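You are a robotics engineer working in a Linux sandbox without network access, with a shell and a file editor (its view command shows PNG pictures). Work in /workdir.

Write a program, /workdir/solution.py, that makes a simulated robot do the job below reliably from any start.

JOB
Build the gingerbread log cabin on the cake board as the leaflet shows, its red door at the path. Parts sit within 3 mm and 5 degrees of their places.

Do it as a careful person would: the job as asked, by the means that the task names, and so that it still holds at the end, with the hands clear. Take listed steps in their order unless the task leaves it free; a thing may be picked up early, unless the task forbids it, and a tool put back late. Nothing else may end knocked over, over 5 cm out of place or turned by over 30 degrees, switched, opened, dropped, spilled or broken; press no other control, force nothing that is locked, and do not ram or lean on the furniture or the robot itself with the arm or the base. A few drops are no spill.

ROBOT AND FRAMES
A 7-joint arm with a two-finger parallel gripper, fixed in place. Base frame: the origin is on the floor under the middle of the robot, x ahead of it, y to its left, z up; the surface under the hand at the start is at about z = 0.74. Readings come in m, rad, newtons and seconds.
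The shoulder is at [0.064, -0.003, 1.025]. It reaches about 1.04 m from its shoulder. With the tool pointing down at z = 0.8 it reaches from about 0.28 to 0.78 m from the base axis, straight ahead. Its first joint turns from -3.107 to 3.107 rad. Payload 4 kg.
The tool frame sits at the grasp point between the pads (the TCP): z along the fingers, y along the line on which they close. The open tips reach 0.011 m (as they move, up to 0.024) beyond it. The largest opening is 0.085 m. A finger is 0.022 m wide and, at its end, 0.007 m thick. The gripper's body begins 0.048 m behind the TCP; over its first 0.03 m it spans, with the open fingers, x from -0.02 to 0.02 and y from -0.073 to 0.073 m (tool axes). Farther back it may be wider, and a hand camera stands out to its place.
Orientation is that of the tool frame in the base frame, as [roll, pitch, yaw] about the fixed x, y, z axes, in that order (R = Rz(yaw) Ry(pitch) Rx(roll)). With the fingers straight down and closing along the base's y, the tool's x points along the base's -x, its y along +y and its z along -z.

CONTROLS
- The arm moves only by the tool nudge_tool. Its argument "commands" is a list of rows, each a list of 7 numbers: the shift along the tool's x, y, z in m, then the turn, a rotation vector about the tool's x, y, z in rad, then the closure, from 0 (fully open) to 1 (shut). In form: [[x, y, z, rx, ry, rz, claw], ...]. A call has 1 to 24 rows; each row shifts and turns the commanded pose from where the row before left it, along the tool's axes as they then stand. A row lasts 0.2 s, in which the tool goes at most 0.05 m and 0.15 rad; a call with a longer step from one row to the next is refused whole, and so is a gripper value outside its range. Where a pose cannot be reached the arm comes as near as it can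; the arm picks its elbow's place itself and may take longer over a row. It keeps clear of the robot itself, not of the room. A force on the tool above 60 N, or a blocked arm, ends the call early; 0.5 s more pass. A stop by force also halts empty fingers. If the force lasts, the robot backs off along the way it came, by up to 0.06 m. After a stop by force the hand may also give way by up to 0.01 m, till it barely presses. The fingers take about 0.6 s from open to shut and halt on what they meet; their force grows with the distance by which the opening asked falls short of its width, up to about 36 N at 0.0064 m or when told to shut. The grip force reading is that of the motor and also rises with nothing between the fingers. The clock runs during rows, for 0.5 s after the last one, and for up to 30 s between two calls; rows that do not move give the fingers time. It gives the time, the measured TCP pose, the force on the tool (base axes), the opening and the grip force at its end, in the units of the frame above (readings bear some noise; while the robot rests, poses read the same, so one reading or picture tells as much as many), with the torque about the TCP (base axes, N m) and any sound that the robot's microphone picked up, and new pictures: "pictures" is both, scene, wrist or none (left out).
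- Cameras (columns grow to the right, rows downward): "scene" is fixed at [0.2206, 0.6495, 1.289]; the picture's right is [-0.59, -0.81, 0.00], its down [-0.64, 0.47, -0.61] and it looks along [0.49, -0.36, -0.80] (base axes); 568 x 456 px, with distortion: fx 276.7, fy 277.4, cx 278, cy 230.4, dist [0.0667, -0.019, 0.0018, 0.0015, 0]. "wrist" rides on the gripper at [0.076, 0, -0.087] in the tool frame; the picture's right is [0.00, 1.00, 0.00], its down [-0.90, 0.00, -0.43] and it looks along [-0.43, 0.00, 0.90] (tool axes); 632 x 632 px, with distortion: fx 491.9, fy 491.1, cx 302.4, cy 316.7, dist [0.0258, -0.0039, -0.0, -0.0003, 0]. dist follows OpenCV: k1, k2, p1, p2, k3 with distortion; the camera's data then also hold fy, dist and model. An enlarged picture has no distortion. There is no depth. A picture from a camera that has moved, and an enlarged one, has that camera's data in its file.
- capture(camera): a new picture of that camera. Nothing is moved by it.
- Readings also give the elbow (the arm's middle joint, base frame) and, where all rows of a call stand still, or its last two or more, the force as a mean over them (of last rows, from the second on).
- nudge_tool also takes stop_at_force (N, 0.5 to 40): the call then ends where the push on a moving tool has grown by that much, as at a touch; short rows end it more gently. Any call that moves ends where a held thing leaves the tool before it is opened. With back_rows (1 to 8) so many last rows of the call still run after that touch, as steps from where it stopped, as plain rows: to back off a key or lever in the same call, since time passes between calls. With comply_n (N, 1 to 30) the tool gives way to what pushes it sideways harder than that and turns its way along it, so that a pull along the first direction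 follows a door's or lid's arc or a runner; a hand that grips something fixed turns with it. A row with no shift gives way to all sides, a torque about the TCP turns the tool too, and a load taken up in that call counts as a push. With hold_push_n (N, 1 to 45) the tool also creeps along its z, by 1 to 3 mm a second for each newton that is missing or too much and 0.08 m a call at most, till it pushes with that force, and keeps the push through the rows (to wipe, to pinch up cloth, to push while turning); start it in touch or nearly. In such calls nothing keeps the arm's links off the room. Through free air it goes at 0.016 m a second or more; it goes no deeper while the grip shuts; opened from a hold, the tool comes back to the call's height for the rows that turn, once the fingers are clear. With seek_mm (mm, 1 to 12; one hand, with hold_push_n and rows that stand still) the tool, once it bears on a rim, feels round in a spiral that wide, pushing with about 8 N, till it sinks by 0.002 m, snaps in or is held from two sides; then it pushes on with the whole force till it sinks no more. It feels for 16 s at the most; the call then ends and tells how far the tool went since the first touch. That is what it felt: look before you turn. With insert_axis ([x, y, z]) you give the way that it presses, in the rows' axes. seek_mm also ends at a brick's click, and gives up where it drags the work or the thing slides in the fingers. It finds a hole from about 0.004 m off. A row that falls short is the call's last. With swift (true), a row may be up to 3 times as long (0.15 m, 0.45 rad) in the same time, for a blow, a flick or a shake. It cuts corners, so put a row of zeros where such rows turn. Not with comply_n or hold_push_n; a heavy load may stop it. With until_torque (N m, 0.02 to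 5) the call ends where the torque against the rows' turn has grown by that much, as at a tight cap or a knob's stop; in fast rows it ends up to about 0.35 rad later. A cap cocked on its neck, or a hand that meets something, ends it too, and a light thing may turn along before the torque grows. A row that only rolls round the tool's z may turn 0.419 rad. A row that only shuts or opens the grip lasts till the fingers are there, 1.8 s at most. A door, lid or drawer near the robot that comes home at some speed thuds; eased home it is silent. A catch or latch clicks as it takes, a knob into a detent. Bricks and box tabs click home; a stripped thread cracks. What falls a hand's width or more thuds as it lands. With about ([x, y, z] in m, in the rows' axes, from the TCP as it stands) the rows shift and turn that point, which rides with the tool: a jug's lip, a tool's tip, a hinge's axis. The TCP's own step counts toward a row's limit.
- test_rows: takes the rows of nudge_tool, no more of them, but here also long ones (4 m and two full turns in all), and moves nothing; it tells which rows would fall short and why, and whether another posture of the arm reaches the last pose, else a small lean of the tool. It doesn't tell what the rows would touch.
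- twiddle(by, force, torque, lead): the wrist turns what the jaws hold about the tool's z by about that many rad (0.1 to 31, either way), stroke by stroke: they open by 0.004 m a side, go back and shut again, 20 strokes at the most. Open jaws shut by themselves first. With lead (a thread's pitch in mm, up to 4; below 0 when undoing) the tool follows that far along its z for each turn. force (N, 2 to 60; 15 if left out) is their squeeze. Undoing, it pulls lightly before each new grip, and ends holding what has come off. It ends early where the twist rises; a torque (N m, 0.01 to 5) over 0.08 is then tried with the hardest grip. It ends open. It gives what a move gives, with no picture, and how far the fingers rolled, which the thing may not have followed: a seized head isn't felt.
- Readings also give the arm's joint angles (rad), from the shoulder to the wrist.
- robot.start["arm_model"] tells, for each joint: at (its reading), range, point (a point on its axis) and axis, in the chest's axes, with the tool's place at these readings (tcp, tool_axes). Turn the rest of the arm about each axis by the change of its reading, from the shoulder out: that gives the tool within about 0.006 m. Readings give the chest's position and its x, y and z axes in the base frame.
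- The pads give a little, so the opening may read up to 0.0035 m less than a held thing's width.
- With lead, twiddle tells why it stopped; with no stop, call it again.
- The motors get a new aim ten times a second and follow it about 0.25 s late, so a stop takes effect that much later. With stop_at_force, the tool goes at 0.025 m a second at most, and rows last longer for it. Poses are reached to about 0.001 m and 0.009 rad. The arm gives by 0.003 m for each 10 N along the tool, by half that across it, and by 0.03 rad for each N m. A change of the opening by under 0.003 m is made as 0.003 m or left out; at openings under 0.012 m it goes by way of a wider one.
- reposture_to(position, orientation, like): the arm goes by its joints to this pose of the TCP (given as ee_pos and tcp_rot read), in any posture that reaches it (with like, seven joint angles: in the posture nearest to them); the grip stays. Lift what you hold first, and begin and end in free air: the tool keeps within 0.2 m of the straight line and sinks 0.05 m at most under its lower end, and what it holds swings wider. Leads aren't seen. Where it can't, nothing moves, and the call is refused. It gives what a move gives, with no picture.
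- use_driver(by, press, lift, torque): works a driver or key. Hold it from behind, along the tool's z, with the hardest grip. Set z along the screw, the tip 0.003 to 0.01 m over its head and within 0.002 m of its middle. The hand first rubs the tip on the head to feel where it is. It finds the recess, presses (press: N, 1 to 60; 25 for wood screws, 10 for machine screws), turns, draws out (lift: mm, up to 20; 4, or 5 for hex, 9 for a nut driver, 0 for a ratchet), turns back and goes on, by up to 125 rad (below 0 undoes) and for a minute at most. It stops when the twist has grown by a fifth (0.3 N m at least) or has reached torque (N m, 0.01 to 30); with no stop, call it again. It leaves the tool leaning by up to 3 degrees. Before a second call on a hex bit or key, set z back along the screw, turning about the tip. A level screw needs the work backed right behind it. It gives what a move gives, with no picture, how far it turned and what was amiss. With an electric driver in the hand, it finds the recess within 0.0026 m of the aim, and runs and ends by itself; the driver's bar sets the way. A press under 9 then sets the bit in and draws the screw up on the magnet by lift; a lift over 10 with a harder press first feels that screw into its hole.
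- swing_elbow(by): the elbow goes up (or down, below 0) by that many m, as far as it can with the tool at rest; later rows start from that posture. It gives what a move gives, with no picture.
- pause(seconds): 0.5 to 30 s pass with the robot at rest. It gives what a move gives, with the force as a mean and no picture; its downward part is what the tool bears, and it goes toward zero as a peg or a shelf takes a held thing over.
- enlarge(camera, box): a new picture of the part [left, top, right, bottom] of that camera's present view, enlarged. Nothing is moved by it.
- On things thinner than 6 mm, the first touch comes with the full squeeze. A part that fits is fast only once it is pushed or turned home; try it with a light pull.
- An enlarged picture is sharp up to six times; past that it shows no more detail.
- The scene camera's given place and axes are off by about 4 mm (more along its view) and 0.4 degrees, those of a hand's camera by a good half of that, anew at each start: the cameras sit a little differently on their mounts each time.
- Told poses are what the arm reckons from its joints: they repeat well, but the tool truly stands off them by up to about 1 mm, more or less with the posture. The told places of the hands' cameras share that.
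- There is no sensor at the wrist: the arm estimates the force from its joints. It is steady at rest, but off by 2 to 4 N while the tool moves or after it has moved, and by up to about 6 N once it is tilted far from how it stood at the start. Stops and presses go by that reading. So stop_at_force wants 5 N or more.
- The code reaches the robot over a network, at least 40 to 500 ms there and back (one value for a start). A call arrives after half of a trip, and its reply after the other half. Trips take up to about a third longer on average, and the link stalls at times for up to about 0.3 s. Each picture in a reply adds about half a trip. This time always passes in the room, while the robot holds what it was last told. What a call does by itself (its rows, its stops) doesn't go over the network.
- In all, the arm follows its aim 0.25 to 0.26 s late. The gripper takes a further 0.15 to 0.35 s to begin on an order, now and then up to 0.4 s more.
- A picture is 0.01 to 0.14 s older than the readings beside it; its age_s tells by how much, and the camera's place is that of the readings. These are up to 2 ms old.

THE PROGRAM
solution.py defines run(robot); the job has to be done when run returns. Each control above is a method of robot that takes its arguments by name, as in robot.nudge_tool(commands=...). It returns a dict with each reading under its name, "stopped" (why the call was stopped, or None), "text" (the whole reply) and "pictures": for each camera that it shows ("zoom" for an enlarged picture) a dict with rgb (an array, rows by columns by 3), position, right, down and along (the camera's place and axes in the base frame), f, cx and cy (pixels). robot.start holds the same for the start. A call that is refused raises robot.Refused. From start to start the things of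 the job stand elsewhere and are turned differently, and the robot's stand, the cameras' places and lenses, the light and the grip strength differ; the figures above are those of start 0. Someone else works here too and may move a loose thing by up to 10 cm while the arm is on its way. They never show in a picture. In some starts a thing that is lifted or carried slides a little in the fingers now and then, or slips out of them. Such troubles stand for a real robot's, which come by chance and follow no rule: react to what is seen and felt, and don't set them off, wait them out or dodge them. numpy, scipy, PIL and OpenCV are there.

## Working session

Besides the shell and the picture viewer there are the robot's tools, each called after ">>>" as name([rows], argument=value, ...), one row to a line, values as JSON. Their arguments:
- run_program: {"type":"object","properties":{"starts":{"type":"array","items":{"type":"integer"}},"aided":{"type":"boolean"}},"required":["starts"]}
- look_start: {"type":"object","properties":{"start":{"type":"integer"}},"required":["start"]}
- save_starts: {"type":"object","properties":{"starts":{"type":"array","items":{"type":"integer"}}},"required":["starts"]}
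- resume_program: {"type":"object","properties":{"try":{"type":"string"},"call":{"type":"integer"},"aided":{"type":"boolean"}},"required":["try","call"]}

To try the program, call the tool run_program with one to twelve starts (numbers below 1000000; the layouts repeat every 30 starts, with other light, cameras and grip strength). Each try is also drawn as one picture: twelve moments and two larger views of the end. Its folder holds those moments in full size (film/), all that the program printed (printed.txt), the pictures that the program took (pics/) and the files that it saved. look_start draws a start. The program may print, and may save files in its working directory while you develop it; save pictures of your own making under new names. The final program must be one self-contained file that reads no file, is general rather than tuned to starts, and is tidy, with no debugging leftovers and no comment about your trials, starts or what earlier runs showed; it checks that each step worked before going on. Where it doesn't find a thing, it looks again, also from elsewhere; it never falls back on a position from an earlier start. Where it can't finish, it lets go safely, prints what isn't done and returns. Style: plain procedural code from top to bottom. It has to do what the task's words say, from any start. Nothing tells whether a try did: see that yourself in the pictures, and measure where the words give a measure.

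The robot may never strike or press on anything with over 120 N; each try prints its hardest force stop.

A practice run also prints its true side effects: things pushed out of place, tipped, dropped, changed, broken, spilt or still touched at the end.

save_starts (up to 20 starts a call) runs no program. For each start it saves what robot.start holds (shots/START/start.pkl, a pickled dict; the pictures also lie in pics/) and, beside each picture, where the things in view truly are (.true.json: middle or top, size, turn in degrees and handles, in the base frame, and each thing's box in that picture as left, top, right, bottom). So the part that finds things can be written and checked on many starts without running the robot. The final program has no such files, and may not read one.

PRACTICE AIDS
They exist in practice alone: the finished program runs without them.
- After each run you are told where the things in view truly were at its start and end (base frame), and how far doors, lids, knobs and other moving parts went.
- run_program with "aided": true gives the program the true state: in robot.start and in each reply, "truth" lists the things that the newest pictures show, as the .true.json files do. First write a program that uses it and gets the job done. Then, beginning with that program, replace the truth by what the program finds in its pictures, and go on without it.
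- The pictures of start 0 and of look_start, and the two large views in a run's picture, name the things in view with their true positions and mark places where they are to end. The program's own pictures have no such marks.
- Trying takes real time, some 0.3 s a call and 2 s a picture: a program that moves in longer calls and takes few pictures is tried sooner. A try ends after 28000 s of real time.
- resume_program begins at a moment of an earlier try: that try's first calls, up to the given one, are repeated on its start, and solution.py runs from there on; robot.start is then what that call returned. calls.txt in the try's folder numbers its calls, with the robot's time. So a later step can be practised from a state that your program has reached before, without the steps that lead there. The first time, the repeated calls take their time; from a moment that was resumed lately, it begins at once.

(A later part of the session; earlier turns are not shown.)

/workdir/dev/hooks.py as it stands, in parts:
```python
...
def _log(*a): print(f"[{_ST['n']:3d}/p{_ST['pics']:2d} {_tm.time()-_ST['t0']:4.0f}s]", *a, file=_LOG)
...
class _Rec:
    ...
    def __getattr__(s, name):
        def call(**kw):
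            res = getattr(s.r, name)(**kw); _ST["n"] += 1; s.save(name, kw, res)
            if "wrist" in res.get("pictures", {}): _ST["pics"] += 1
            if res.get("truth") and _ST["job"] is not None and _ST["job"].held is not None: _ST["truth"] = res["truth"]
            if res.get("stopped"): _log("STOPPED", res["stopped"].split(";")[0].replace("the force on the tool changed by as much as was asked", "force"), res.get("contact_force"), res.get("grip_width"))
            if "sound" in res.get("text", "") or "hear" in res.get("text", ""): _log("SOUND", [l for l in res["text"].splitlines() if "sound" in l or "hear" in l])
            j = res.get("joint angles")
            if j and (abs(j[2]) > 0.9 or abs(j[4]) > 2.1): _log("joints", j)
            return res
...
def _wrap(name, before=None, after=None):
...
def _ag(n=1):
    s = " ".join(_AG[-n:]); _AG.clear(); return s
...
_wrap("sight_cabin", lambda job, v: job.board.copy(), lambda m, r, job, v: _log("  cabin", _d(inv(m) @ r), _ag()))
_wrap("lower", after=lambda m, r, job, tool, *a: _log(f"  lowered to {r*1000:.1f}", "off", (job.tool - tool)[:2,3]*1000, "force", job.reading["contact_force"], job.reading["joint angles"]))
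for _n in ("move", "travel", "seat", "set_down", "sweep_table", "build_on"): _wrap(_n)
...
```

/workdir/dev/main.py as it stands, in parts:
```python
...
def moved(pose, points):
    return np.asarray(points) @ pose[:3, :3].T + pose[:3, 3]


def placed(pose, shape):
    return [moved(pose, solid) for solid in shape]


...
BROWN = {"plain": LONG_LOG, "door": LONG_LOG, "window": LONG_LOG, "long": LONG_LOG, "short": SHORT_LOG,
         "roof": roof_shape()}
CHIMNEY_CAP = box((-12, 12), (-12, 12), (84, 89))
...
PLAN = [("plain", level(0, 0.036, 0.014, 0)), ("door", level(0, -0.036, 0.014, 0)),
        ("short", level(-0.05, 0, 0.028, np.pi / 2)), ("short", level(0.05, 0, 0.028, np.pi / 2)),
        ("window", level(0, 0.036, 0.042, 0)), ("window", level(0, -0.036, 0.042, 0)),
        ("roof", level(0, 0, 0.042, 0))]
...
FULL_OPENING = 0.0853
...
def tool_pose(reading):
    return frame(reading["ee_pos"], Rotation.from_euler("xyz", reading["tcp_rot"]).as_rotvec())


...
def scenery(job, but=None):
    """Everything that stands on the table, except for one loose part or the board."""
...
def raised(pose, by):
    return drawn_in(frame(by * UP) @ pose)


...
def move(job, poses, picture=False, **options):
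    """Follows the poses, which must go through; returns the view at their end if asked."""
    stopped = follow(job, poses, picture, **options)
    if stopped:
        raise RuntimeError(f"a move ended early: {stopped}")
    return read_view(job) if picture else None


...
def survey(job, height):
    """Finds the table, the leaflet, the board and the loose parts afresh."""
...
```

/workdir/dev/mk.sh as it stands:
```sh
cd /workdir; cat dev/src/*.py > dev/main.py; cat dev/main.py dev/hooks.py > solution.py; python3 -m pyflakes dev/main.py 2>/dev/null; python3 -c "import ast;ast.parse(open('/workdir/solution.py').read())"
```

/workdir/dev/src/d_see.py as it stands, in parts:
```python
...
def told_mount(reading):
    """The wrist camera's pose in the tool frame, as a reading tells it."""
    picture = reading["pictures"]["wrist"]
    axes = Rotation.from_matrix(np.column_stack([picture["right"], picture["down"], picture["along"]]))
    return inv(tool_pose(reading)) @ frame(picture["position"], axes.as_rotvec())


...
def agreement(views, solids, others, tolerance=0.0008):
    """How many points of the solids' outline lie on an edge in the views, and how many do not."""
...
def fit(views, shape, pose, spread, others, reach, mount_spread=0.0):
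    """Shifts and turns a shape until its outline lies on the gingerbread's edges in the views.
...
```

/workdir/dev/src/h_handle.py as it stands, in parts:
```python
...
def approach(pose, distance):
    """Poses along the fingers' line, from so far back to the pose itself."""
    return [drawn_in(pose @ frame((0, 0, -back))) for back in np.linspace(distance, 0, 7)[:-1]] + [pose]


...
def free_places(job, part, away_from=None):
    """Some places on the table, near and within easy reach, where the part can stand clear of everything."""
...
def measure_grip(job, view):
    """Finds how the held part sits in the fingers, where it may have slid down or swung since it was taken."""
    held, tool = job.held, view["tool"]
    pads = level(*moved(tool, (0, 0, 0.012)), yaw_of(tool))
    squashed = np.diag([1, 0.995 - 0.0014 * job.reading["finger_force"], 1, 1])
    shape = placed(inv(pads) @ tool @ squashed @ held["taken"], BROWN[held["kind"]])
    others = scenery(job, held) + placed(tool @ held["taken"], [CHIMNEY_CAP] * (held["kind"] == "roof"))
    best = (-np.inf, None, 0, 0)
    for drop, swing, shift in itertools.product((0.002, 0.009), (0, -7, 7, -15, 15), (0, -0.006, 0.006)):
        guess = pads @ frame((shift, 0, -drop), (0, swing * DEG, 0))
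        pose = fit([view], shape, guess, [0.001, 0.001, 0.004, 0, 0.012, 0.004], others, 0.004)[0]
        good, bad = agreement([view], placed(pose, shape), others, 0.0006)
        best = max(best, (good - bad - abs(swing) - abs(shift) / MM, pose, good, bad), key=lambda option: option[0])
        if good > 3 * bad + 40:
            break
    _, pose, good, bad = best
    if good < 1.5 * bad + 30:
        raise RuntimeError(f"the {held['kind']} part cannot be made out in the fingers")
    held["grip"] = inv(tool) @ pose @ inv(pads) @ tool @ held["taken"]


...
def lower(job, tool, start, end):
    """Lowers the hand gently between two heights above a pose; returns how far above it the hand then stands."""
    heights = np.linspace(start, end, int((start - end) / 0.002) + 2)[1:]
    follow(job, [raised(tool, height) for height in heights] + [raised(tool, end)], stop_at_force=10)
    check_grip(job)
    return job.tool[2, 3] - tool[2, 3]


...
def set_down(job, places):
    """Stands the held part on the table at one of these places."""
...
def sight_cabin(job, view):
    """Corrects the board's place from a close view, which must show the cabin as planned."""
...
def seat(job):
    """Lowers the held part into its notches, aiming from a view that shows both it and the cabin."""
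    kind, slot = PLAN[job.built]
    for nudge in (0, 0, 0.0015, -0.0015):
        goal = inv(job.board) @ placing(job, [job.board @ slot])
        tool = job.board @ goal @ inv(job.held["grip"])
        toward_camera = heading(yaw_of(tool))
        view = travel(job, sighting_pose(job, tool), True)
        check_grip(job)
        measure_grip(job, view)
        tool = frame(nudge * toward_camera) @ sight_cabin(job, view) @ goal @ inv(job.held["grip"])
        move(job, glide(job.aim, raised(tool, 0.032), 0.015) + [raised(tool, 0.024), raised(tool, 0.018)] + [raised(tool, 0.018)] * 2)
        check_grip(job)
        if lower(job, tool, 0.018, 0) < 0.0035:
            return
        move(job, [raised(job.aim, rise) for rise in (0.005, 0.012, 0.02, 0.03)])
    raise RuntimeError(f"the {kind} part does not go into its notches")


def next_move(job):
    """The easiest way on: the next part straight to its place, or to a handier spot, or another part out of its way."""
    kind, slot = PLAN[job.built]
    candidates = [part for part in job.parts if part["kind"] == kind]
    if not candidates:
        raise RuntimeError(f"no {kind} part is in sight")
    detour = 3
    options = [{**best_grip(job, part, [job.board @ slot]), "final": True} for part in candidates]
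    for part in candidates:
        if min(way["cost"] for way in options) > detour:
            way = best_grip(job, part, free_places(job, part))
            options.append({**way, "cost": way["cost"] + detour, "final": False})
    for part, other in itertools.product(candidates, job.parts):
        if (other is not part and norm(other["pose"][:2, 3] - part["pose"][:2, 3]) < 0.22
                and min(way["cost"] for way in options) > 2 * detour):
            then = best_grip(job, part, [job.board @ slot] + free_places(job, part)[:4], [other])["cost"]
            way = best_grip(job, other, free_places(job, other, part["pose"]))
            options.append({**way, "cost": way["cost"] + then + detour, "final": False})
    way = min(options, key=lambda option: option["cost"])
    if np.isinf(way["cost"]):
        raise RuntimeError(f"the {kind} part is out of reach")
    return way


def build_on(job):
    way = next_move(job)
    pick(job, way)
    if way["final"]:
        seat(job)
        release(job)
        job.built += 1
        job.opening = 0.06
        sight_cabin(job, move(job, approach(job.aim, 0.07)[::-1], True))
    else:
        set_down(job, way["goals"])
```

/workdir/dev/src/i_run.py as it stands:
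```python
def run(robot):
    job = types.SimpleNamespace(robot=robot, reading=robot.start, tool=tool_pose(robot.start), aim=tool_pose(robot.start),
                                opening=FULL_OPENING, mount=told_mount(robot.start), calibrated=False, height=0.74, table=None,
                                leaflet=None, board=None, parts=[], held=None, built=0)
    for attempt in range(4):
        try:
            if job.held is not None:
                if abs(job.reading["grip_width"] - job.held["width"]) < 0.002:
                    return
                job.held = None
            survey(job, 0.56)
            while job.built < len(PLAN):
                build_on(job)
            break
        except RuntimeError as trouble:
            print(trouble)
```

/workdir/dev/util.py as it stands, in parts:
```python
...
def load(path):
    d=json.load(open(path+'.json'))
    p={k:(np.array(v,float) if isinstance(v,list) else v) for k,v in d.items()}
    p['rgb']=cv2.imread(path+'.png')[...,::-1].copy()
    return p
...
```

```bash
cd /workdir; ls runs/003_start0/pics runs/004_start0/pics runs/005_start0/pics | head -70; cat runs/014_start2/printed.txt; ls runs/014_start2; python3 -c "
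import pickle
f=open('runs/014_start2/rec.pkl','rb')
n,k,r=pickle.load(f)
print(r['text'][:1500]); print(r['truth'])
"
```

```text
runs/003_start0/pics:
000_scene.json
000_scene.png
000_wrist.json
000_wrist.png
001_scene.json
001_scene.png
001_wrist.json
001_wrist.png
002_zoom.json
002_zoom.png
003_zoom.json
003_zoom.png
004_zoom.json
004_zoom.png
005_zoom.json
005_zoom.png
006_wrist.json
006_wrist.png
007_zoom.json
007_zoom.png
008_zoom.json
008_zoom.png

runs/004_start0/pics:
000_scene.json
000_scene.png
000_wrist.json
000_wrist.png
001_wrist.json
001_wrist.png
002_zoom.json
002_zoom.png
005_wrist.json
005_wrist.png
006_zoom.json
006_zoom.png
007_zoom.json
007_zoom.png
008_zoom.json
008_zoom.png
011_wrist.json
011_wrist.png
012_zoom.json
012_zoom.png
013_zoom.json
013_zoom.png
014_zoom.json
014_zoom.png
017_wrist.json
017_wrist.png
018_zoom.json
018_zoom.png
019_zoom.json
019_zoom.png
022_wrist.json
022_wrist.png
023_zoom.json
023_zoom.png
026_wrist.json
026_wrist.png
027_zoom.json
027_zoom.png
030_wrist.json
030_wrist.png
031_zoom.json
031_zoom.png
034_wrist.json
034_wrist.png
035_zoom.json
a move ended early: stopped in row 10: the held thing left the tool; the commanded pose is now the measured one
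the cabin does not stand as expected
calls.txt
film
film.png
log.txt
measure_grip.pkl
pics
printed.txt
rec.pkl
solution.py
time_s: 0.0
ee_pos: [0.4585, 0.2926, 1.0409]
tcp_rot: [3.138, 0.002, 3.14]
contact_force: [0.0, 0.0, 0.0]
moment: [0.0, 0.0, 0.0]
grip_width: 0.085
finger_force: 0.1
joint angles: [0.513, 0.463, -0.192, 1.283, 0.086, 1.401, 2.44]
elbow: [0.225, 0.0871, 1.4018]
chest position: [-0.0001, -0.0, 1.0247]
chest axes: [[1.0, 0.0002, 0.0], [-0.0002, 1.0, 0.0], [0.0, 0.0, 1.0]]
[{'name': 'cake board', 'centre': [0.562, 0.239, 0.764], 'size': [0.22, 0.17, 0.048], 'yaw': -52.0, 'tilt': 0, 'foot_top_z': [0.74, 0.788]}, {'name': 'door log', 'centre': [0.452, 0.406, 0.754], 'size': [0.144, 0.013, 0.028], 'yaw': -168.0, 'tilt': 0, 'foot_top_z': [0.74, 0.768]}, {'name': 'long log', 'centre': [0.659, 0.037, 0.754], 'size': [0.144, 0.013, 0.028], 'yaw': -33.0, 'tilt': 0, 'foot_top_z': [0.74, 0.768]}, {'name': 'short log', 'centre': [0.307, 0.594, 0.754], 'size': [0.116, 0.013, 0.028], 'yaw': 1.0, 'tilt': 0, 'foot_top_z': [0.74, 0.768]}, {'name': 'window log', 'centre': [0.284, 0.425, 0.754], 'size': [0.144, 0.013, 0.028], 'yaw': -56.0, 'tilt': 0, 'foot_top_z': [0.74, 0.768]}, {'name': 'short log', 'centre': [0.771, -0.098, 0.754], 'size': [0.116, 0.013, 0.028], 'yaw': 165.0, 'tilt': 0, 'foot_top_z': [0.74, 0.768]}, {'name': 'window log', 'centre': [0.416, 0.565, 0.754], 'size': [0.144, 0.013, 0.028], 'yaw': -116.0, 'tilt': 0, 'foot_top_z': [0.74, 0.768]}, {'name': 'cabin roof', 'centre': [0.837, 0.027, 0.784], 'size': [0.144, 0.126, 0.089], 'yaw': 137.0, 'tilt': 0, 'foot_top_z': [0.74, 0.829]}, {'name': 'cabin leaflet', 'centre': [0.677, 0.398, 0.888], 'size': [0.42, 0.115, 0.296], 'yaw': -45.0, 'tilt': 0, 'foot_top_z': [0.74, 1.036]}]
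```

```bash
cd /workdir; python3 -c "
import cv2,numpy as np
ims=[cv2.resize(cv2.imread(f'runs/004_start0/pics/{n}.png'),(640,640)) for n in ('002_zoom','006_zoom','007_zoom','008_zoom')]
cv2.imwrite('dev/a.png',np.vstack([np.hstack(ims[:2]),np.hstack(ims[2:])]))"
```

```text
(no output)
```

View /workdir/dev/a.png

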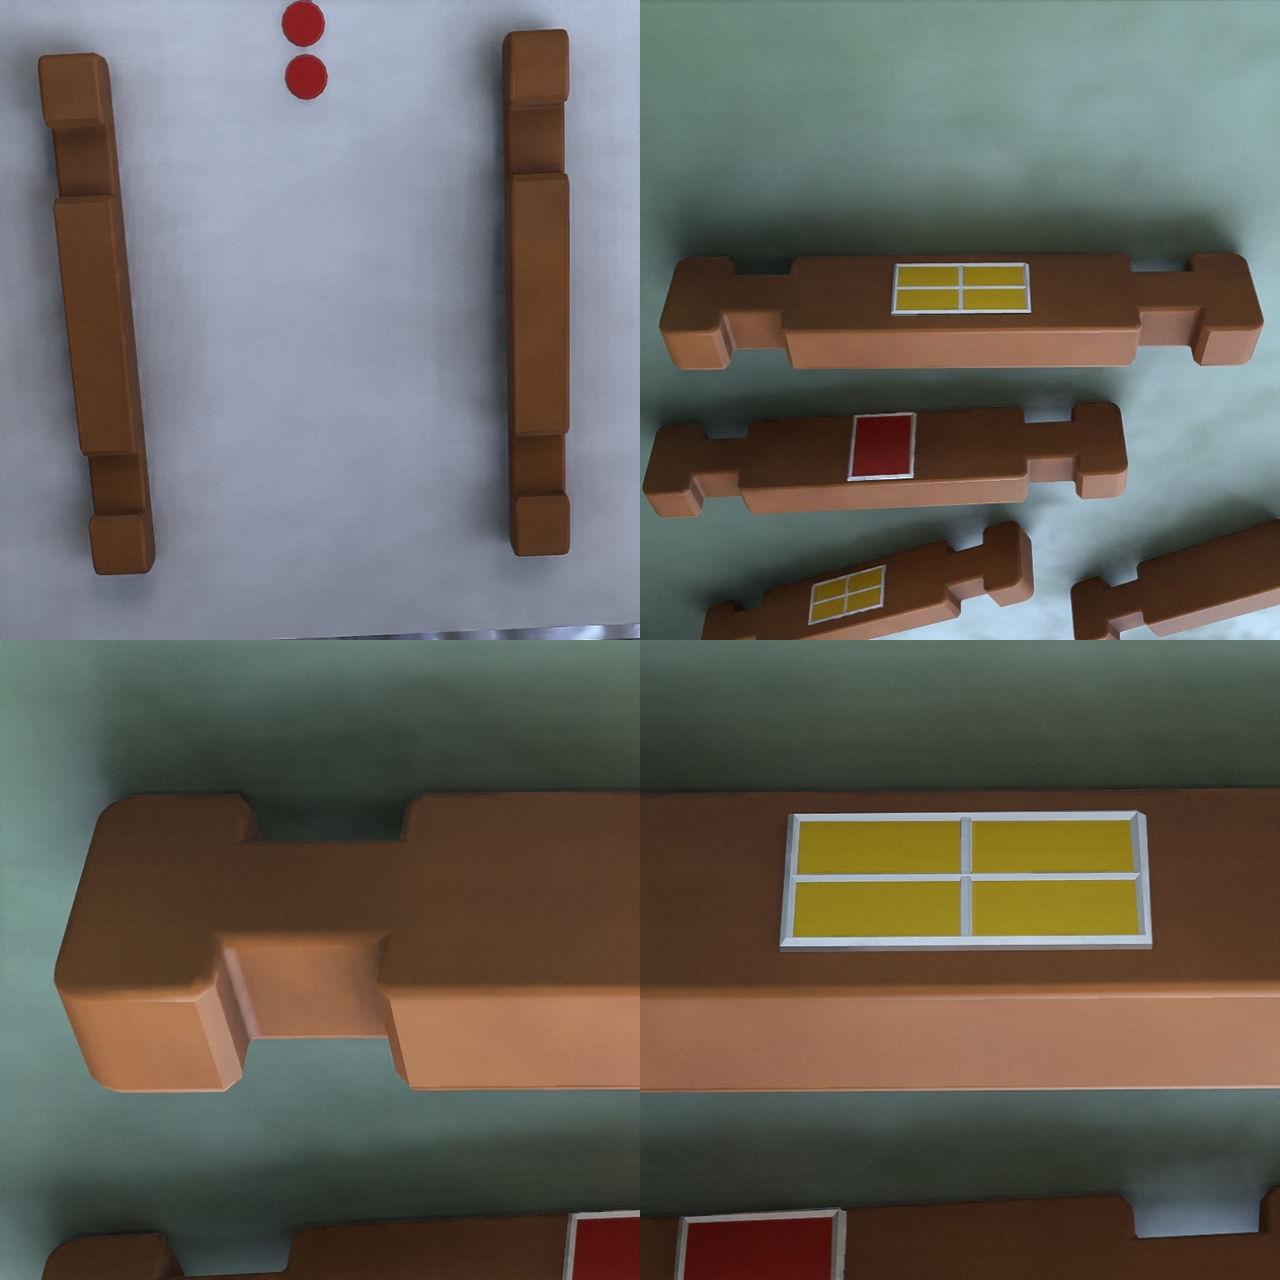

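```bash
cd /workdir; python3 -c "
import cv2,numpy as np,glob
fs=sorted(glob.glob('runs/003_start0/pics/*_zoom.png'))
ims=[cv2.resize(cv2.imread(f),(420,420)) for f in fs]
cv2.imwrite('dev/a.png',np.vstack([np.hstack(ims[:3]),np.hstack(ims[3:6])]));print(fs)"
```

```text
['runs/003_start0/pics/002_zoom.png', 'runs/003_start0/pics/003_zoom.png', 'runs/003_start0/pics/004_zoom.png', 'runs/003_start0/pics/005_zoom.png', 'runs/003_start0/pics/007_zoom.png', 'runs/003_start0/pics/008_zoom.png']
```

View /workdir/dev/a.png

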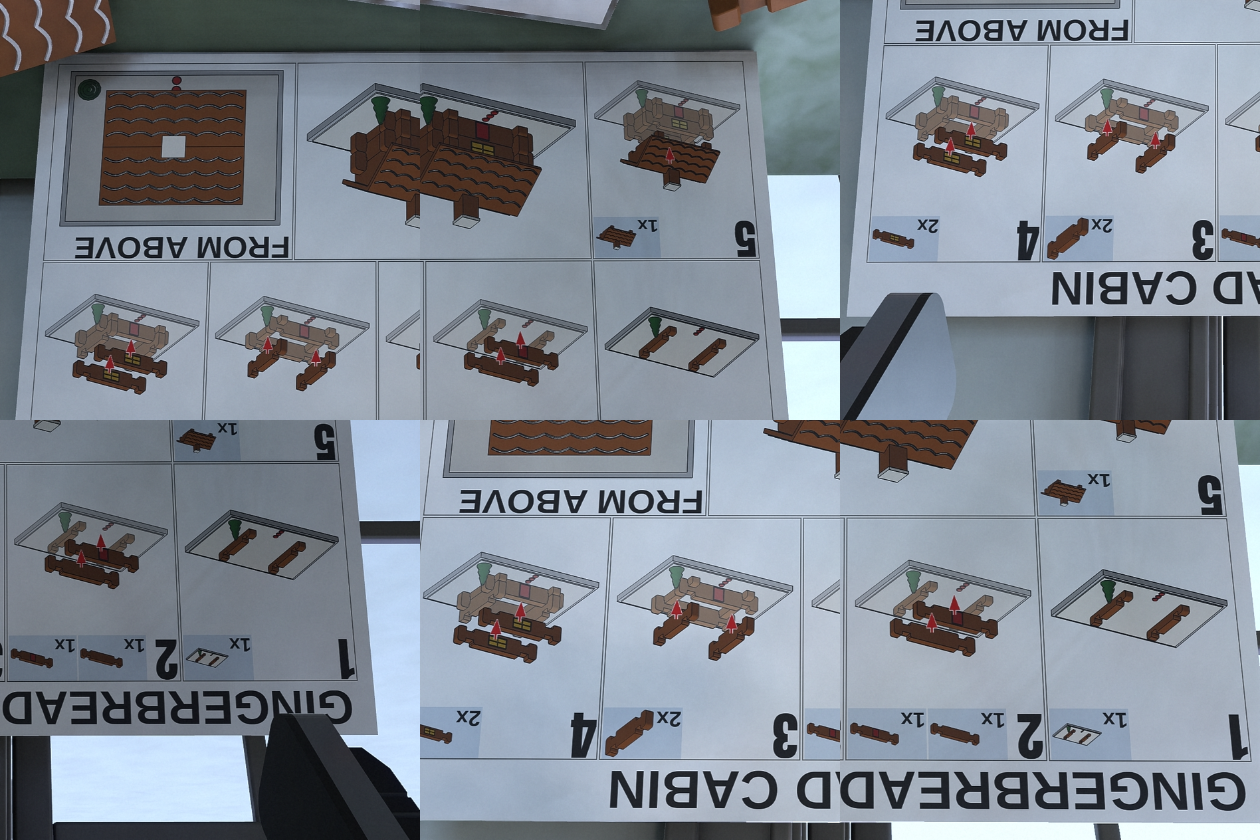

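```bash
cd /workdir; python3 - <<'EOF'
import re
p='dev/src/h_handle.py'; s=open(p).read()
s=s.replace('''        if good > 3 * bad + 40:
            break
    _, pose, good, bad = best''','''        if good > (2 if held["kind"] == "roof" else 3) * bad + 40:
            break
    _, pose, good, bad = best''')
s=s.replace('''        if lower(job, tool, 0.018, 0) < 0.0035:
            return''','''        if lower(job, tool, 0.018, -0.002) < 0.003:
            return''')
s=s.replace('''def next_move(job):''','''def check_seated(job, views):
    """Counts the next part of the plan as built if the views show it down in its place; returns whether they do."""
    kind, slot = PLAN[job.built]
    place, others = job.board @ slot, scenery(job) + placed(job.board @ slot, [CHIMNEY_CAP] * (kind == "roof"))
    others = [solid for solid in others if solid[:, 2].max() > place[2, 3] - 0.03]
    pose = fit(views, BROWN[kind], place, [0.002, 0.002, 0.004, 0.01, 0.04, 0.02], others, 0.005)[0]
    good, bad = agreement(views, placed(pose, BROWN[kind]), others)
    ends = moved(inv(place) @ pose, [(-0.05, 0, 0), (0.05, 0, 0)]) - [(-0.05, 0, 0), (0.05, 0, 0)]
    job.ends = ends
    seated = good > 1.2 * bad + 40 and np.all(np.abs(ends) < (0.003, 0.003, 0.0045))
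    job.built += seated
    return seated


def next_move(job):''')
s=s.replace('''        job.built += 1
        job.opening = 0.06
        sight_cabin(job, move(job, approach(job.aim, 0.07)[::-1], True))
''','''        job.opening = 0.06
        if not check_seated(job, [move(job, approach(job.aim, 0.07)[::-1], True)]):
            job.built += 1
''')
open(p,'w').write(s)
open('dev/src/i_run.py','w').write('''# ---------------------------------------------------------------- the job

def free_hand(job):
    """After a mishap: lifts the hand, stands what it still holds on the table, and opens it in free air."""
    if job.held is not None and abs(job.reading["grip_width"] - job.held["width"]) > 0.002:
        job.held = None
    if job.held is not None:
        part = {"kind": job.held["kind"], "pose": job.held["from"]}
        move(job, [raised(job.aim, rise) for rise in (0.005, 0.012, 0.02)])
        set_down(job, free_places(job, part))
    job.opening = max(job.opening, job.reading["grip_width"] + 0.008)
    rise = max(0, job.height + 0.15 - job.aim[2, 3])
    move(job, [job.aim] * 3 + [raised(job.aim, share * rise) for share in np.linspace(0, 1, 8) ** 2])


def run(robot):
    start = tool_pose(robot.start)
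    job = types.SimpleNamespace(robot=robot, reading=robot.start, tool=start, aim=start, opening=FULL_OPENING,
                                mount=told_mount(robot.start), calibrated=False, height=0.74,
                                table=None, leaflet=None, board=None, parts=[], held=None, built=0)
    for attempt in range(6):
        try:
            free_hand(job)
            survey(job, (0.56, 0.5, 0.6)[attempt % 3])
            while job.built < len(PLAN):
                build_on(job)
            break
        except (RuntimeError, robot.Refused) as trouble:
            print(f"Looking again: {trouble}.")
    if job.built < len(PLAN):
        print("Not done; still to be built on:", ", ".join(kind for kind, _ in PLAN[job.built:]))
''')
p='dev/hooks.py'; s=open(p).read()
s=s.replace('''_wrap("lower",''','''_wrap("check_seated", after=lambda m, r, job, v: _log("  seated" if r else "  UNSEATED", job.ends[0]*1000, job.ends[1]*1000, _ag()))
_wrap("lower",''')
s=s.replace('''if res.get("stopped"): _log("STOPPED", res["stopped"].split(";")[0].replace("the force on the tool changed by as much as was asked", "force"), res.get("contact_force"), res.get("grip_width"))''','''if res.get("stopped"): _log("STOPPED", res["stopped"].split(";")[0].replace("the force on the tool changed by as much as was asked", "force"), res.get("contact_force"), res.get("grip_width"), res.get("ee_pos"))''')
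open(p,'w').write(s)
EOF
sed -i 's/seated" if r/seated" if r/' dev/hooks.py; sh dev/mk.sh; cat > dev/show.sh <<'EOF'
# show.sh RUN [starts...] : short logs
r=$1; shift
[ $# = 0 ] && set -- $(ls -d /workdir/runs/${r}_start* | sed 's/.*start//' | sort -n)
for s in "$@"; do echo "--- $s"; grep -v "changes\|picked\|cabin \[\|== next.*final\|lowered to -\?[0-2]\.\|joints\|study\|in hand\|  seated\|survey built 0\|STOPPED stopped in row [0-9]*: force" /workdir/runs/${r}_start$s/log.txt | cut -c1-${W:-150} | sed 's/ force \[.*//' | head -${N:-14}; done
EOF
```

```text
(no output)
```

>>> run_program(starts=[0,1,3,4,5,7,9,10,11,12,13,14], aided=true)

```text
start 0: the program ran to its end; ended at 313 s after 96 calls; force stops 0; side effects: none; picture: runs/015_start0/film.png
truly, at the start (base frame, m): cake board middle [0.574, 0.313, 0.764], turned -55.0 degrees; door log middle [0.384, 0.454, 0.754], turned -41.0 degrees; long log middle [0.642, 0.079, 0.754], turned 119.0 degrees; short log middle [0.35, 0.587, 0.754], turned -12.0 degrees; window log middle [0.326, 0.429, 0.754], turned -45.0 degrees; short log middle [0.829, 0.049, 0.754], turned 64.0 degrees; window log middle [0.459, 0.502, 0.754], turned 161.0 degrees; cabin roof middle [0.745, 0.169, 0.784], turned 37.0 degrees; cabin leaflet middle [0.712, 0.43, 0.888], turned -45.0 degrees
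truly, at the end (base frame, m): cake board middle [0.574, 0.313, 0.764], turned -55.0 degrees; door log middle [0.545, 0.293, 0.766], turned 126.0 degrees; long log middle [0.604, 0.334, 0.766], turned -55.0 degrees; short log middle [0.546, 0.355, 0.78], turned -145.0 degrees; window log middle [0.546, 0.293, 0.794], turned 125.0 degrees; window log middle [0.604, 0.334, 0.794], turned -55.0 degrees; cabin roof middle [0.575, 0.313, 0.838], turned -55.0 degrees; cabin leaflet middle [0.712, 0.43, 0.888], turned -45.0 degrees

start 1: the program ran to its end; ended at 269 s after 97 calls; force stops 0; side effects: none; picture: runs/015_start1/film.png
truly, at the start (base frame, m): cake board middle [0.529, 0.349, 0.764], turned -50.0 degrees; door log middle [0.343, 0.534, 0.754], turned -47.0 degrees; long log middle [0.645, 0.083, 0.754], turned 138.0 degrees; short log middle [0.203, 0.566, 0.754], turned 6.0 degrees; window log middle [0.295, 0.47, 0.754], turned -20.0 degrees; short log middle [0.785, 0.001, 0.754], turned -10.0 degrees; window log middle [0.38, 0.625, 0.754], turned 87.0 degrees; cabin roof middle [0.72, 0.175, 0.784], turned -22.0 degrees
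truly, at the end (base frame, m): cake board middle [0.529, 0.349, 0.764], turned -50.0 degrees; door log middle [0.502, 0.326, 0.766], turned 130.0 degrees; long log middle [0.557, 0.372, 0.766], turned -50.0 degrees; short log middle [0.498, 0.388, 0.78], turned 40.0 degrees; window log middle [0.557, 0.372, 0.794], turned 129.0 degrees; window log middle [0.502, 0.327, 0.794], turned -51.0 degrees; cabin roof middle [0.529, 0.35, 0.838], turned 129.0 degrees; cabin leaflet middle [0.68, 0.466, 0.888], turned -45.0 degrees

start 3: the program ran to its end; ended at 293 s after 98 calls; force stops 0; side effects: none; picture: runs/015_start3/film.png
truly, at the start (base frame, m): cake board middle [0.703, 0.282, 0.764], turned -44.0 degrees; door log middle [0.383, 0.458, 0.754], turned -122.0 degrees; long log middle [0.749, 0.022, 0.754], turned 121.0 degrees; short log middle [0.491, 0.552, 0.754], turned -163.0 degrees; window log middle [0.483, 0.386, 0.754], turned -23.0 degrees; short log middle [0.963, 0.142, 0.754], turned -9.0 degrees; window log middle [0.567, 0.445, 0.754], turned -48.0 degrees; cabin roof middle [0.842, 0.09, 0.784], turned 139.0 degrees
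truly, at the end (base frame, m): cake board middle [0.703, 0.282, 0.764], turned -44.0 degrees; door log middle [0.679, 0.256, 0.766], turned 136.0 degrees; long log middle [0.729, 0.308, 0.766], turned 136.0 degrees; short log middle [0.668, 0.317, 0.78], turned -134.0 degrees; window log middle [0.729, 0.308, 0.794], turned -44.0 degrees; window log middle [0.68, 0.257, 0.794], turned 136.0 degrees; cabin roof middle [0.704, 0.283, 0.838], turned 136.0 degrees; cabin leaflet middle [0.825, 0.397, 0.888], turned -45.0 degrees

start 4: the program ran to its end; ended at 358 s after 94 calls; force stops 0; side effects: none; picture: runs/015_start4/film.png
truly, at the start (base frame, m): cake board middle [0.563, 0.218, 0.764], turned -40.0 degrees; door log middle [0.379, 0.39, 0.754], turned -56.0 degrees; long log middle [0.693, 0.039, 0.754], turned 132.0 degrees; short log middle [0.316, 0.541, 0.754], turned -133.0 degrees; window log middle [0.341, 0.332, 0.754], turned -30.0 degrees; short log middle [0.913, 0.025, 0.754], turned 54.0 degrees; window log middle [0.436, 0.435, 0.754], turned 114.0 degrees; cabin roof middle [0.81, 0.084, 0.784], turned -38.0 degrees
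truly, at the end (base frame, m): cake board middle [0.563, 0.218, 0.764], turned -40.0 degrees; door log middle [0.541, 0.191, 0.766], turned 140.0 degrees; long log middle [0.587, 0.246, 0.766], turned -40.0 degrees; short log middle [0.526, 0.251, 0.78], turned -130.0 degrees; window log middle [0.341, 0.332, 0.754], turned -30.0 degrees; short log middle [0.913, 0.025, 0.754], turned 54.0 degrees; window log middle [0.436, 0.435, 0.754], turned 114.0 degrees; cabin roof middle [0.81, 0.084, 0.784], turned -38.0 degrees; cabin leaflet middle [0.649, 0.395, 0.888], turned -43.0 degrees
Looking again: the short part is out of reach.
Looking again: the short part is out of reach.
Looking again: the short part is out of reach.
Looking again: the short part is out of reach.
Looking again: the short part is out of reach.
Looking again: the short part is out of reach.
Not done; still to be built on: short, window, window, roof

start 5: the program ran to its end; ended at 297 s after 95 calls; force stops 0; side effects: none; picture: runs/015_start5/film.png
truly, at the start (base frame, m): cake board middle [0.501, 0.299, 0.764], turned -40.0 degrees; door log middle [0.316, 0.417, 0.754], turned -24.0 degrees; long log middle [0.524, 0.093, 0.754], turned -35.0 degrees; short log middle [0.334, 0.56, 0.754], turned -143.0 degrees; window log middle [0.198, 0.432, 0.754], turned 140.0 degrees; short log middle [0.766, -0.003, 0.754], turned 112.0 degrees; window log middle [0.458, 0.608, 0.754], turned 105.0 degrees; cabin roof middle [0.675, 0.139, 0.784], turned 21.0 degrees
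truly, at the end (base frame, m): cake board middle [0.501, 0.299, 0.764], turned -40.0 degrees; door log middle [0.477, 0.272, 0.766], turned 140.0 degrees; long log middle [0.524, 0.327, 0.766], turned 139.0 degrees; short log middle [0.463, 0.332, 0.78], turned -130.0 degrees; window log middle [0.524, 0.326, 0.794], turned -40.0 degrees; window log middle [0.478, 0.272, 0.794], turned -41.0 degrees; cabin roof middle [0.502, 0.299, 0.838], turned -40.0 degrees; cabin leaflet middle [0.683, 0.384, 0.888], turned -47.0 degrees

start 7: the program ran to its end; ended at 296 s after 106 calls; force stops 0; side effects: none; picture: runs/015_start7/film.png
truly, at the start (base frame, m): cake board middle [0.651, 0.23, 0.764], turned 151.0 degrees; door log middle [0.459, 0.427, 0.754], turned -54.0 degrees; long log middle [0.772, -0.005, 0.754], turned -44.0 degrees; short log middle [0.399, 0.59, 0.754], turned 105.0 degrees; window log middle [0.384, 0.381, 0.754], turned -46.0 degrees; short log middle [0.883, -0.078, 0.754], turned -96.0 degrees; window log middle [0.534, 0.553, 0.754], turned 29.0 degrees; cabin roof middle [0.934, 0.086, 0.784], turned 141.0 degrees; cabin leaflet middle [0.748, 0.394, 0.888], turned -45.0 degrees
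truly, at the end (base frame, m): cake board middle [0.651, 0.23, 0.764], turned 151.0 degrees; door log middle [0.669, 0.262, 0.766], turned 151.0 degrees; long log middle [0.635, 0.199, 0.766], turned -29.0 degrees; window log middle [0.635, 0.2, 0.794], turned 151.0 degrees; window log middle [0.67, 0.262, 0.794], turned -29.0 degrees; cabin roof middle [0.652, 0.231, 0.838], turned 151.0 degrees; cabin leaflet middle [0.748, 0.394, 0.888], turned -45.0 degrees

start 9: the program ran to its end; ended at 367 s after 125 calls; force stops 0; side effects: none; picture: runs/015_start9/film.png
truly, at the start (base frame, m): cake board middle [0.525, 0.281, 0.764], turned -132.0 degrees; door log middle [0.344, 0.456, 0.754], turned -50.0 degrees; long log middle [0.588, 0.082, 0.754], turned -38.0 degrees; short log middle [0.33, 0.626, 0.754], turned -136.0 degrees; window log middle [0.305, 0.392, 0.754], turned 144.0 degrees; short log middle [0.756, -0.052, 0.754], turned -150.0 degrees; window log middle [0.462, 0.564, 0.754], turned -153.0 degrees; cabin roof middle [0.743, 0.089, 0.784], turned -133.0 degrees
truly, at the end (base frame, m): cake board middle [0.525, 0.281, 0.764], turned -132.0 degrees; cabin roof middle [0.526, 0.281, 0.838], turned -132.0 degrees; cabin leaflet middle [0.677, 0.394, 0.888], turned -45.0 degrees
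Looking again: things round the plain part are not where they were.
Looking again: the window part cannot be made out in the fingers.

start 10: the program ran to its end; ended at 357 s after 109 calls; force stops 0; side effects: none; picture: runs/015_start10/film.png
truly, at the start (base frame, m): cake board middle [0.582, 0.325, 0.764], turned -44.0 degrees; door log middle [0.389, 0.442, 0.754], turned -40.0 degrees; long log middle [0.652, 0.112, 0.754], turned 135.0 degrees; short log middle [0.308, 0.552, 0.754], turned 51.0 degrees; window log middle [0.315, 0.414, 0.754], turned -30.0 degrees; short log middle [0.787, -0.019, 0.754], turned 52.0 degrees; window log middle [0.454, 0.54, 0.754], turned -52.0 degrees; cabin roof middle [0.767, 0.137, 0.784], turned -49.0 degrees
truly, at the end (base frame, m): cake board middle [0.582, 0.325, 0.764], turned -44.0 degrees; door log middle [0.558, 0.299, 0.766], turned 136.0 degrees; long log middle [0.607, 0.351, 0.766], turned -44.0 degrees; short log middle [0.547, 0.36, 0.78], turned 46.0 degrees; window log middle [0.608, 0.351, 0.794], turned 136.0 degrees; short log middle [0.619, 0.291, 0.78], turned 46.0 degrees; window log middle [0.558, 0.3, 0.794], turned 136.0 degrees; cabin roof middle [0.583, 0.326, 0.838], turned -44.0 degrees; cabin leaflet middle [0.724, 0.42, 0.888], turned -46.0 degrees
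Looking again: a move ended early: stopped in row 6: the held thing left the tool; the commanded pose is now the measured one.

start 11: the program ran to its end; ended at 407 s after 139 calls; force stops 0; side effects: none; picture: runs/015_start11/film.png
truly, at the start (base frame, m): cake board middle [0.489, 0.221, 0.764], turned -62.0 degrees; door log middle [0.32, 0.386, 0.754], turned 130.0 degrees; long log middle [0.636, -0.079, 0.754], turned 148.0 degrees; short log middle [0.287, 0.524, 0.754], turned 72.0 degrees; window log middle [0.26, 0.345, 0.754], turned 118.0 degrees; short log middle [0.889, 0.0, 0.754], turned 21.0 degrees; window log middle [0.374, 0.445, 0.754], turned -82.0 degrees; cabin roof middle [0.683, 0.033, 0.784], turned -39.0 degrees; cabin leaflet middle [0.626, 0.367, 0.888], turned -45.0 degrees
truly, at the end (base frame, m): cake board middle [0.489, 0.221, 0.764], turned -62.0 degrees; door log middle [0.457, 0.205, 0.766], turned -62.0 degrees; long log middle [0.521, 0.238, 0.766], turned -62.0 degrees; short log middle [0.467, 0.266, 0.78], turned 28.0 degrees; window log middle [0.458, 0.205, 0.794], turned -63.0 degrees; short log middle [0.513, 0.177, 0.78], turned 28.0 degrees; window log middle [0.521, 0.237, 0.794], turned 117.0 degrees; cabin roof middle [0.49, 0.221, 0.838], turned -62.0 degrees; cabin leaflet middle [0.626, 0.367, 0.888], turned -45.0 degrees
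Looking again: the short part cannot be made out in the fingers.
Looking again: a move ended early: stopped in row 5: the held thing left the tool; the commanded pose is now the measured one.

start 12: the program ran to its end; ended at 269 s after 94 calls; force stops 0; side effects: none; picture: runs/015_start12/film.png
truly, at the start (base frame, m): cake board middle [0.566, 0.221, 0.764], turned -31.0 degrees; door log middle [0.386, 0.365, 0.754], turned -44.0 degrees; long log middle [0.71, -0.072, 0.754], turned 135.0 degrees; short log middle [0.317, 0.514, 0.754], turned 31.0 degrees; window log middle [0.333, 0.333, 0.754], turned -46.0 degrees; short log middle [0.89, 0.007, 0.754], turned -130.0 degrees; window log middle [0.427, 0.466, 0.754], turned -170.0 degrees; cabin roof middle [0.735, 0.067, 0.784], turned -34.0 degrees; cabin leaflet middle [0.735, 0.323, 0.888], turned -42.0 degrees
truly, at the end (base frame, m): cake board middle [0.566, 0.221, 0.764], turned -31.0 degrees; door log middle [0.548, 0.191, 0.766], turned 149.0 degrees; window log middle [0.549, 0.191, 0.794], turned 149.0 degrees; short log middle [0.61, 0.196, 0.78], turned -121.0 degrees; cabin roof middle [0.567, 0.222, 0.838], turned -31.0 degrees; cabin leaflet middle [0.735, 0.323, 0.888], turned -42.0 degrees

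start 13: the program ran to its end; ended at 410 s after 130 calls; force stops 0; side effects: none; picture: runs/015_start13/film.png
truly, at the start (base frame, m): cake board middle [0.573, 0.128, 0.764], turned 122.0 degrees; door log middle [0.36, 0.328, 0.754], turned -38.0 degrees; long log middle [0.711, -0.083, 0.754], turned -29.0 degrees; short log middle [0.211, 0.38, 0.754], turned -9.0 degrees; window log middle [0.331, 0.264, 0.754], turned -26.0 degrees; short log middle [0.954, 0.044, 0.754], turned 177.0 degrees; window log middle [0.469, 0.396, 0.754], turned 143.0 degrees; cabin roof middle [0.803, -0.007, 0.784], turned -36.0 degrees; cabin leaflet middle [0.689, 0.312, 0.888], turned -45.0 degrees
truly, at the end (base frame, m): cake board middle [0.573, 0.128, 0.764], turned 122.0 degrees; door log middle [0.604, 0.147, 0.766], turned -59.0 degrees; long log middle [0.543, 0.109, 0.766], turned -59.0 degrees; short log middle [0.547, 0.171, 0.78], turned -149.0 degrees; window log middle [0.543, 0.11, 0.794], turned -59.0 degrees; short log middle [0.599, 0.085, 0.78], turned -149.0 degrees; window log middle [0.604, 0.146, 0.794], turned 121.0 degrees; cabin roof middle [0.573, 0.128, 0.838], turned -59.0 degrees; cabin leaflet middle [0.689, 0.312, 0.888], turned -45.0 degrees
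Looking again: no short part is in sight.
Looking again: no short part is in sight.

start 14: the program ran to its end; ended at 409 s after 133 calls; force stops 0; side effects: none; picture: runs/015_start14/film.png
truly, at the start (base frame, m): cake board middle [0.582, 0.187, 0.764], turned -60.0 degrees; door log middle [0.423, 0.341, 0.754], turned -45.0 degrees; long log middle [0.764, -0.132, 0.754], turned 144.0 degrees; short log middle [0.402, 0.561, 0.754], turned 91.0 degrees; window log middle [0.419, 0.393, 0.754], turned -45.0 degrees; short log middle [0.885, -0.084, 0.754], turned 33.0 degrees; window log middle [0.504, 0.487, 0.754], turned -127.0 degrees; cabin roof middle [0.774, 0.04, 0.784], turned 168.0 degrees
truly, at the end (base frame, m): cake board middle [0.582, 0.188, 0.764], turned -60.0 degrees; door log middle [0.552, 0.17, 0.766], turned 120.0 degrees; long log middle [0.614, 0.205, 0.766], turned -60.0 degrees; short log middle [0.559, 0.231, 0.78], turned 30.0 degrees; window log middle [0.614, 0.205, 0.794], turned 120.0 degrees; window log middle [0.553, 0.17, 0.794], turned 120.0 degrees; cabin roof middle [0.583, 0.187, 0.838], turned 120.0 degrees; cabin leaflet middle [0.744, 0.322, 0.888], turned -45.0 degrees
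Looking again: the short part cannot be made out in the fingers.
```

```bash
cd /workdir; W=190 sh dev/show.sh 015; echo; grep -h "seated\|SEATED" runs/015*/log.txt | sed 's/.*s\] *//' | python3 -c "
import sys,re,numpy as np
A=[]
for l in sys.stdin:
    v=[float(x) for x in re.findall(r'-?\d+\.?\d*',l)]; A.append(v)
A=np.array(A); np.set_printoptions(precision=1,suppress=True)
print(len(A),'mean',A.mean(0),'\nsd',A.std(0),'\nmin',A.min(0),'\nmax',A.max(0))
print(A[np.argsort(A[:,6]/(A[:,7]+1))[:12]])"; grep -h "lowered" runs/015*/log.txt | sed 's/.*lowered to //; s/ off.*//' | sort -n | tr '\n' ' '
```

```text
--- 0
[ 96/p37  155s]   UNSEATED [ 1.4 -2.   5.9] [ 1.4 -1.9  5.6] 102/157
[ 96/p37  155s] end
--- 1
[ 97/p38  150s]   UNSEATED [-0.   0.5  0.9] [-0.1  1.1  4. ] 75/184
[ 97/p38  150s] end
--- 3
[ 98/p40  159s]   UNSEATED [1.  1.5 5.6] [0.9 1.  6.2] 104/144
[ 98/p40  159s] end
--- 4
[ 49/p23  107s] RAISED in next_move : the short part is out of reach
[ 58/p31  128s] survey built 3 roof [811.2  85. ] 143; window [341.1 331.9] 150; window [437.1 435.1] 114; short [914.8  26. ] 53
[ 58/p31  133s] RAISED in next_move : the short part is out of reach
[ 67/p39  153s] survey built 3 roof [811.3  85.3] 142; window [340.6 332.4] 150; window [436.5 435.5] 114; short [914.6  26.1] 54
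[ 67/p39  157s] RAISED in next_move : the short part is out of reach
[ 76/p47  174s] survey built 3 roof [811.6  85. ] 142; window [340.6 331.9] 150; window [436.3 435. ] 114; short [915.   25.7] 53
[ 76/p47  179s] RAISED in next_move : the short part is out of reach
[ 85/p55  195s] survey built 3 roof [811.1  84.6] 143; window [341.1 332.1] 150; window [437.  435.2] 114; short [914.8  25.3] 54
[ 85/p55  198s] RAISED in next_move : the short part is out of reach
[ 94/p63  214s] survey built 3 roof [811.2  85.1] 143; window [340.4 332.1] 150; window [436.6 435. ] 114; short [914.5  25.7] 54
[ 94/p63  217s] RAISED in next_move : the short part is out of reach
[ 94/p63  217s] end
--- 5
[ 95/p37  162s]   UNSEATED [-1.1 -0.6  5.6] [-1.1 -0.5  9. ] 109/159
[ 95/p37  162s] end
--- 7
[ 91/p37  141s]   lowered to 4.1 off [2.2 1.6]
[ 95/p38  146s]   lowered to 4.0 off [0.7 0.3]
[ 99/p39  152s]   lowered to 4.2 off [0.1 0.9]
[106/p41  161s] end
--- 9
[ 13/p10   50s] RAISED in pick : things round the plain part are not where they were
[ 86/p41  150s] RAISED in measure_grip : the window part cannot be made out in the fingers
[102/p48  171s] survey built 5 roof [689.4 145.1] 36; window [441.5 567.4] 15
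[125/p56  194s]   UNSEATED [ 0.4 -2.   3. ] [ 0.4 -1.2  2.7] 149/126
[125/p56  194s] end
--- 10
[ 90/p37  147s] STOPPED stopped in row 6: the held thing left the tool [-1.1, 0.4, 1.2] 0.0192 [0.7598, 0.1453, 0.8735]
[ 90/p37  147s] RAISED in move : a move ended early: stopped in row 6: the held thing left the tool; the commanded pose is now the measured one
[ 97/p43  161s] survey built 6 roof [768.3 137.5] 131
[109/p47  175s]   UNSEATED [2.2 3.3 4.6] [2.2 2.7 6.1] 112/150
[109/p47  175s] end
--- 11
[ 26/p15   63s]   UNSEATED [-0.4  0.8  5.3] [-0.6  0.8  0.5] 345/1
[ 57/p26  102s] RAISED in measure_grip : the short part cannot be made out in the fingers
[ 75/p35  131s] survey built 3 roof [684.4  33.5] 140; window [374. 446.] 98; window [259.7 345.3] 118; short [ 761.5 -102.4] 45
[ 82/p38  138s] STOPPED stopped in row 5: the held thing left the tool [-1.4, -1.4, -1.2] 0.0096 [0.7441, -0.0855, 0.8797]
[ 82/p38  138s] RAISED in move : a move ended early: stopped in row 5: the held thing left the tool; the commanded pose is now the measured one
[ 91/p46  156s] survey built 3 roof [684.4  34. ] 140; window [373.8 445.8] 98; window [259.5 345.4] 118; short [ 761.2 -101.2] 45
[139/p62  204s]   UNSEATED [1.6 2.5 6.2] [1.6 1.3 5.1] 92/169
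[139/p62  204s] end
--- 12
[ 94/p37  148s]   UNSEATED [ 2.9 -2.   5.4] [ 2.9 -1.4  6.5] 112/158
[ 94/p37  148s] end
--- 13
[ 40/p19   82s] == next 2 short MOVE cost 4.1 pitch 35 skew [ 0. -0.  0.] open 29
[ 63/p26  107s] RAISED in next_move : no short part is in sight
[ 75/p34  131s] survey built 3 roof [803.8  -6.7] 144; window [330.4 263.3] 154; window [469.4 395.5] 143; plain [196.9 384.1] 171
[ 75/p34  131s] RAISED in next_move : no short part is in sight
[ 85/p42  152s] survey built 3 roof [804.3  -6.3] 144; window [330.5 263.3] 154; window [469.3 395.2] 143; short [211.4 382.1] 171
[130/p58  203s]   UNSEATED [-1.8  1.5  6.5] [-1.8  2.3  5. ] 107/154
[130/p58  203s] end
--- 14
[ 25/p13   63s]   UNSEATED [-0.1  0.2  4.8] [-0.2  0.5  0.7] 351/1
[ 25/p13   95s] == next 1 window MOVE cost 9.0 pitch -5 skew [16.  0. -0.] open 26
[ 69/p27  150s] RAISED in measure_grip : the short part cannot be made out in the fingers
[ 87/p35  176s] survey built 3 roof [775.1  41.5] 169; window [742.5 -84.4] 135; window [505.  488.1] 53; short [491.5 339.8] 165
[133/p51  222s]   UNSEATED [2.  1.2 7.1] [2.  0.9 7.2] 100/158
[133/p51  222s] end

80 mean [  0.3   0.1   1.2   0.3   0.2   2.2 272.1  22.5] 
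sd [ 0.9  0.8  2.2  0.9  0.7  2.  77.1 51.4] 
min [-1.8 -2.  -1.2 -1.8 -1.9 -0.8 75.   0. ] 
max [  2.9   3.3   7.1   2.9   2.7   9.  358.  184. ]
[[ -0.    0.5   0.9  -0.1   1.1   4.   75.  184. ]
 [  1.6   2.5   6.2   1.6   1.3   5.1  92.  169. ]
 [  2.    1.2   7.1   2.    0.9   7.2 100.  158. ]
 [  1.4  -2.    5.9   1.4  -1.9   5.6 102.  157. ]
 [ -1.1  -0.6   5.6  -1.1  -0.5   9.  109.  159. ]
 [ -1.8   1.5   6.5  -1.8   2.3   5.  107.  154. ]
 [  2.9  -2.    5.4   2.9  -1.4   6.5 112.  158. ]
 [  1.    1.5   5.6   0.9   1.    6.2 104.  144. ]
 [  2.2   3.3   4.6   2.2   2.7   6.1 112.  150. ]
 [  0.4  -2.    3.    0.4  -1.2   2.7 149.  126. ]
 [  2.4  -0.2   3.    2.4  -0.1   3.  146.   70. ]
 [  0.6   0.7   0.4   0.5   0.5   4.4 273.   26. ]]
-2.0 -1.8 -1.5 -1.4 -1.3 -1.0 -0.9 -0.9 -0.9 -0.7 -0.7 -0.7 -0.7 -0.7 -0.7 -0.7 -0.6 -0.6 -0.6 -0.5 -0.5 -0.5 -0.4 -0.4 -0.4 -0.4 -0.4 -0.3 -0.3 -0.3 -0.2 -0.2 -0.2 -0.2 -0.2 -0.2 -0.2 -0.2 -0.2 -0.1 -0.1 -0.1 -0.1 -0.1 -0.1 -0.1 0.0 0.0 0.1 0.1 0.1 0.1 0.1 0.2 0.2 0.2 0.2 0.2 0.3 0.3 0.3 0.3 0.4 0.5 0.5 0.5 0.6 0.7 0.7 0.8 0.8 0.8 1.1 1.2 1.3 1.3 1.3 1.4 1.5 1.7 1.9 2.6 2.7 2.7 2.8 4.0 4.1 4.2 
```

```bash
cd /workdir; python3 dev/replay.py runs/015_start0 35 36 >/dev/null; cp dev/a.png dev/b.png; python3 dev/replay.py runs/015_start7 37 40 > /dev/null; python3 -c "
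import cv2,numpy as np
cv2.imwrite('dev/a.png',np.vstack([cv2.imread('dev/b.png'),cv2.imread('dev/a.png')]))"; tail -22 runs/015_start7/log.txt | cut -c1-170
```

```text
[ 95/p38  146s] joints [1.323, 1.037, 1.019, 1.609, 0.019, 0.489, -1.299]
[ 95/p38  146s]   lowered to 4.0 off [0.7 0.3] force [-0.5, -4.6, 5.5] [1.323, 1.037, 1.019, 1.609, 0.019, 0.489, -1.299]
[ 96/p38  148s] joints [1.332, 0.981, 1.037, 1.597, 0.035, 0.534, -1.272]
[ 97/p39  149s] joints [1.504, 0.97, 1.089, 1.656, 0.033, 0.604, -1.344]
[ 97/p39  149s]   in hand [-0.2  3.1 -1.9]mm [ 0.  -0.1 -0.1]deg 152/33 TRUE [ 1.3 -1.7  3.3] tilt 2
[ 97/p39  149s]   cabin [-0.6  0.1 -0.4]mm [ 0.  -0.   0.1]deg 78/0
[ 98/p39  150s] joints [1.323, 1.011, 1.026, 1.606, 0.023, 0.501, -1.283]
[ 99/p39  152s] STOPPED stopped in row 11: force [0.2, -4.3, 4.2] 0.0227 [0.6401, 0.2425, 0.8836]
[ 99/p39  152s] joints [1.321, 1.04, 1.021, 1.604, 0.017, 0.492, -1.293]
[ 99/p39  152s]   lowered to 4.2 off [0.1 0.9] force [0.2, -4.3, 4.2] [1.321, 1.04, 1.021, 1.604, 0.017, 0.492, -1.293]
[100/p39  153s] joints [1.328, 0.984, 1.038, 1.592, 0.035, 0.538, -1.265]
[101/p40  155s] joints [1.503, 0.97, 1.089, 1.662, 0.03, 0.595, -1.34]
[101/p40  155s]   in hand [-0.1  3.1 -2. ]mm [-0.  -0.1 -0.1]deg 145/39 TRUE [ 0.8 -1.6  3.3] tilt 2
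[101/p40  155s]   cabin [-0.6  0.5 -0.4]mm [ 0.  -0.   0.1]deg 82/0
[102/p40  156s] joints [1.33, 1.009, 1.03, 1.616, 0.019, 0.496, -1.283]
[103/p40  158s] joints [1.332, 1.045, 1.028, 1.628, 0.009, 0.461, -1.304]
[103/p40  158s]   lowered to 1.5 off [-0.1 -0.4] force [-4.3, -5.5, 8.9] [1.332, 1.045, 1.028, 1.628, 0.009, 0.461, -1.304]
[104/p40  159s] joints [1.335, 1.045, 1.03, 1.632, 0.009, 0.457, -1.306]
[105/p40  160s] joints [1.333, 0.983, 1.04, 1.609, 0.026, 0.515, -1.267]
[106/p41  161s] joints [1.48, 0.906, 1.11, 1.625, 0.054, 0.641, -1.29]
[106/p41  161s]   seated [ 2.4 -0.2  3. ] [ 2.4 -0.1  3. ] 146/70
[106/p41  161s] end
```

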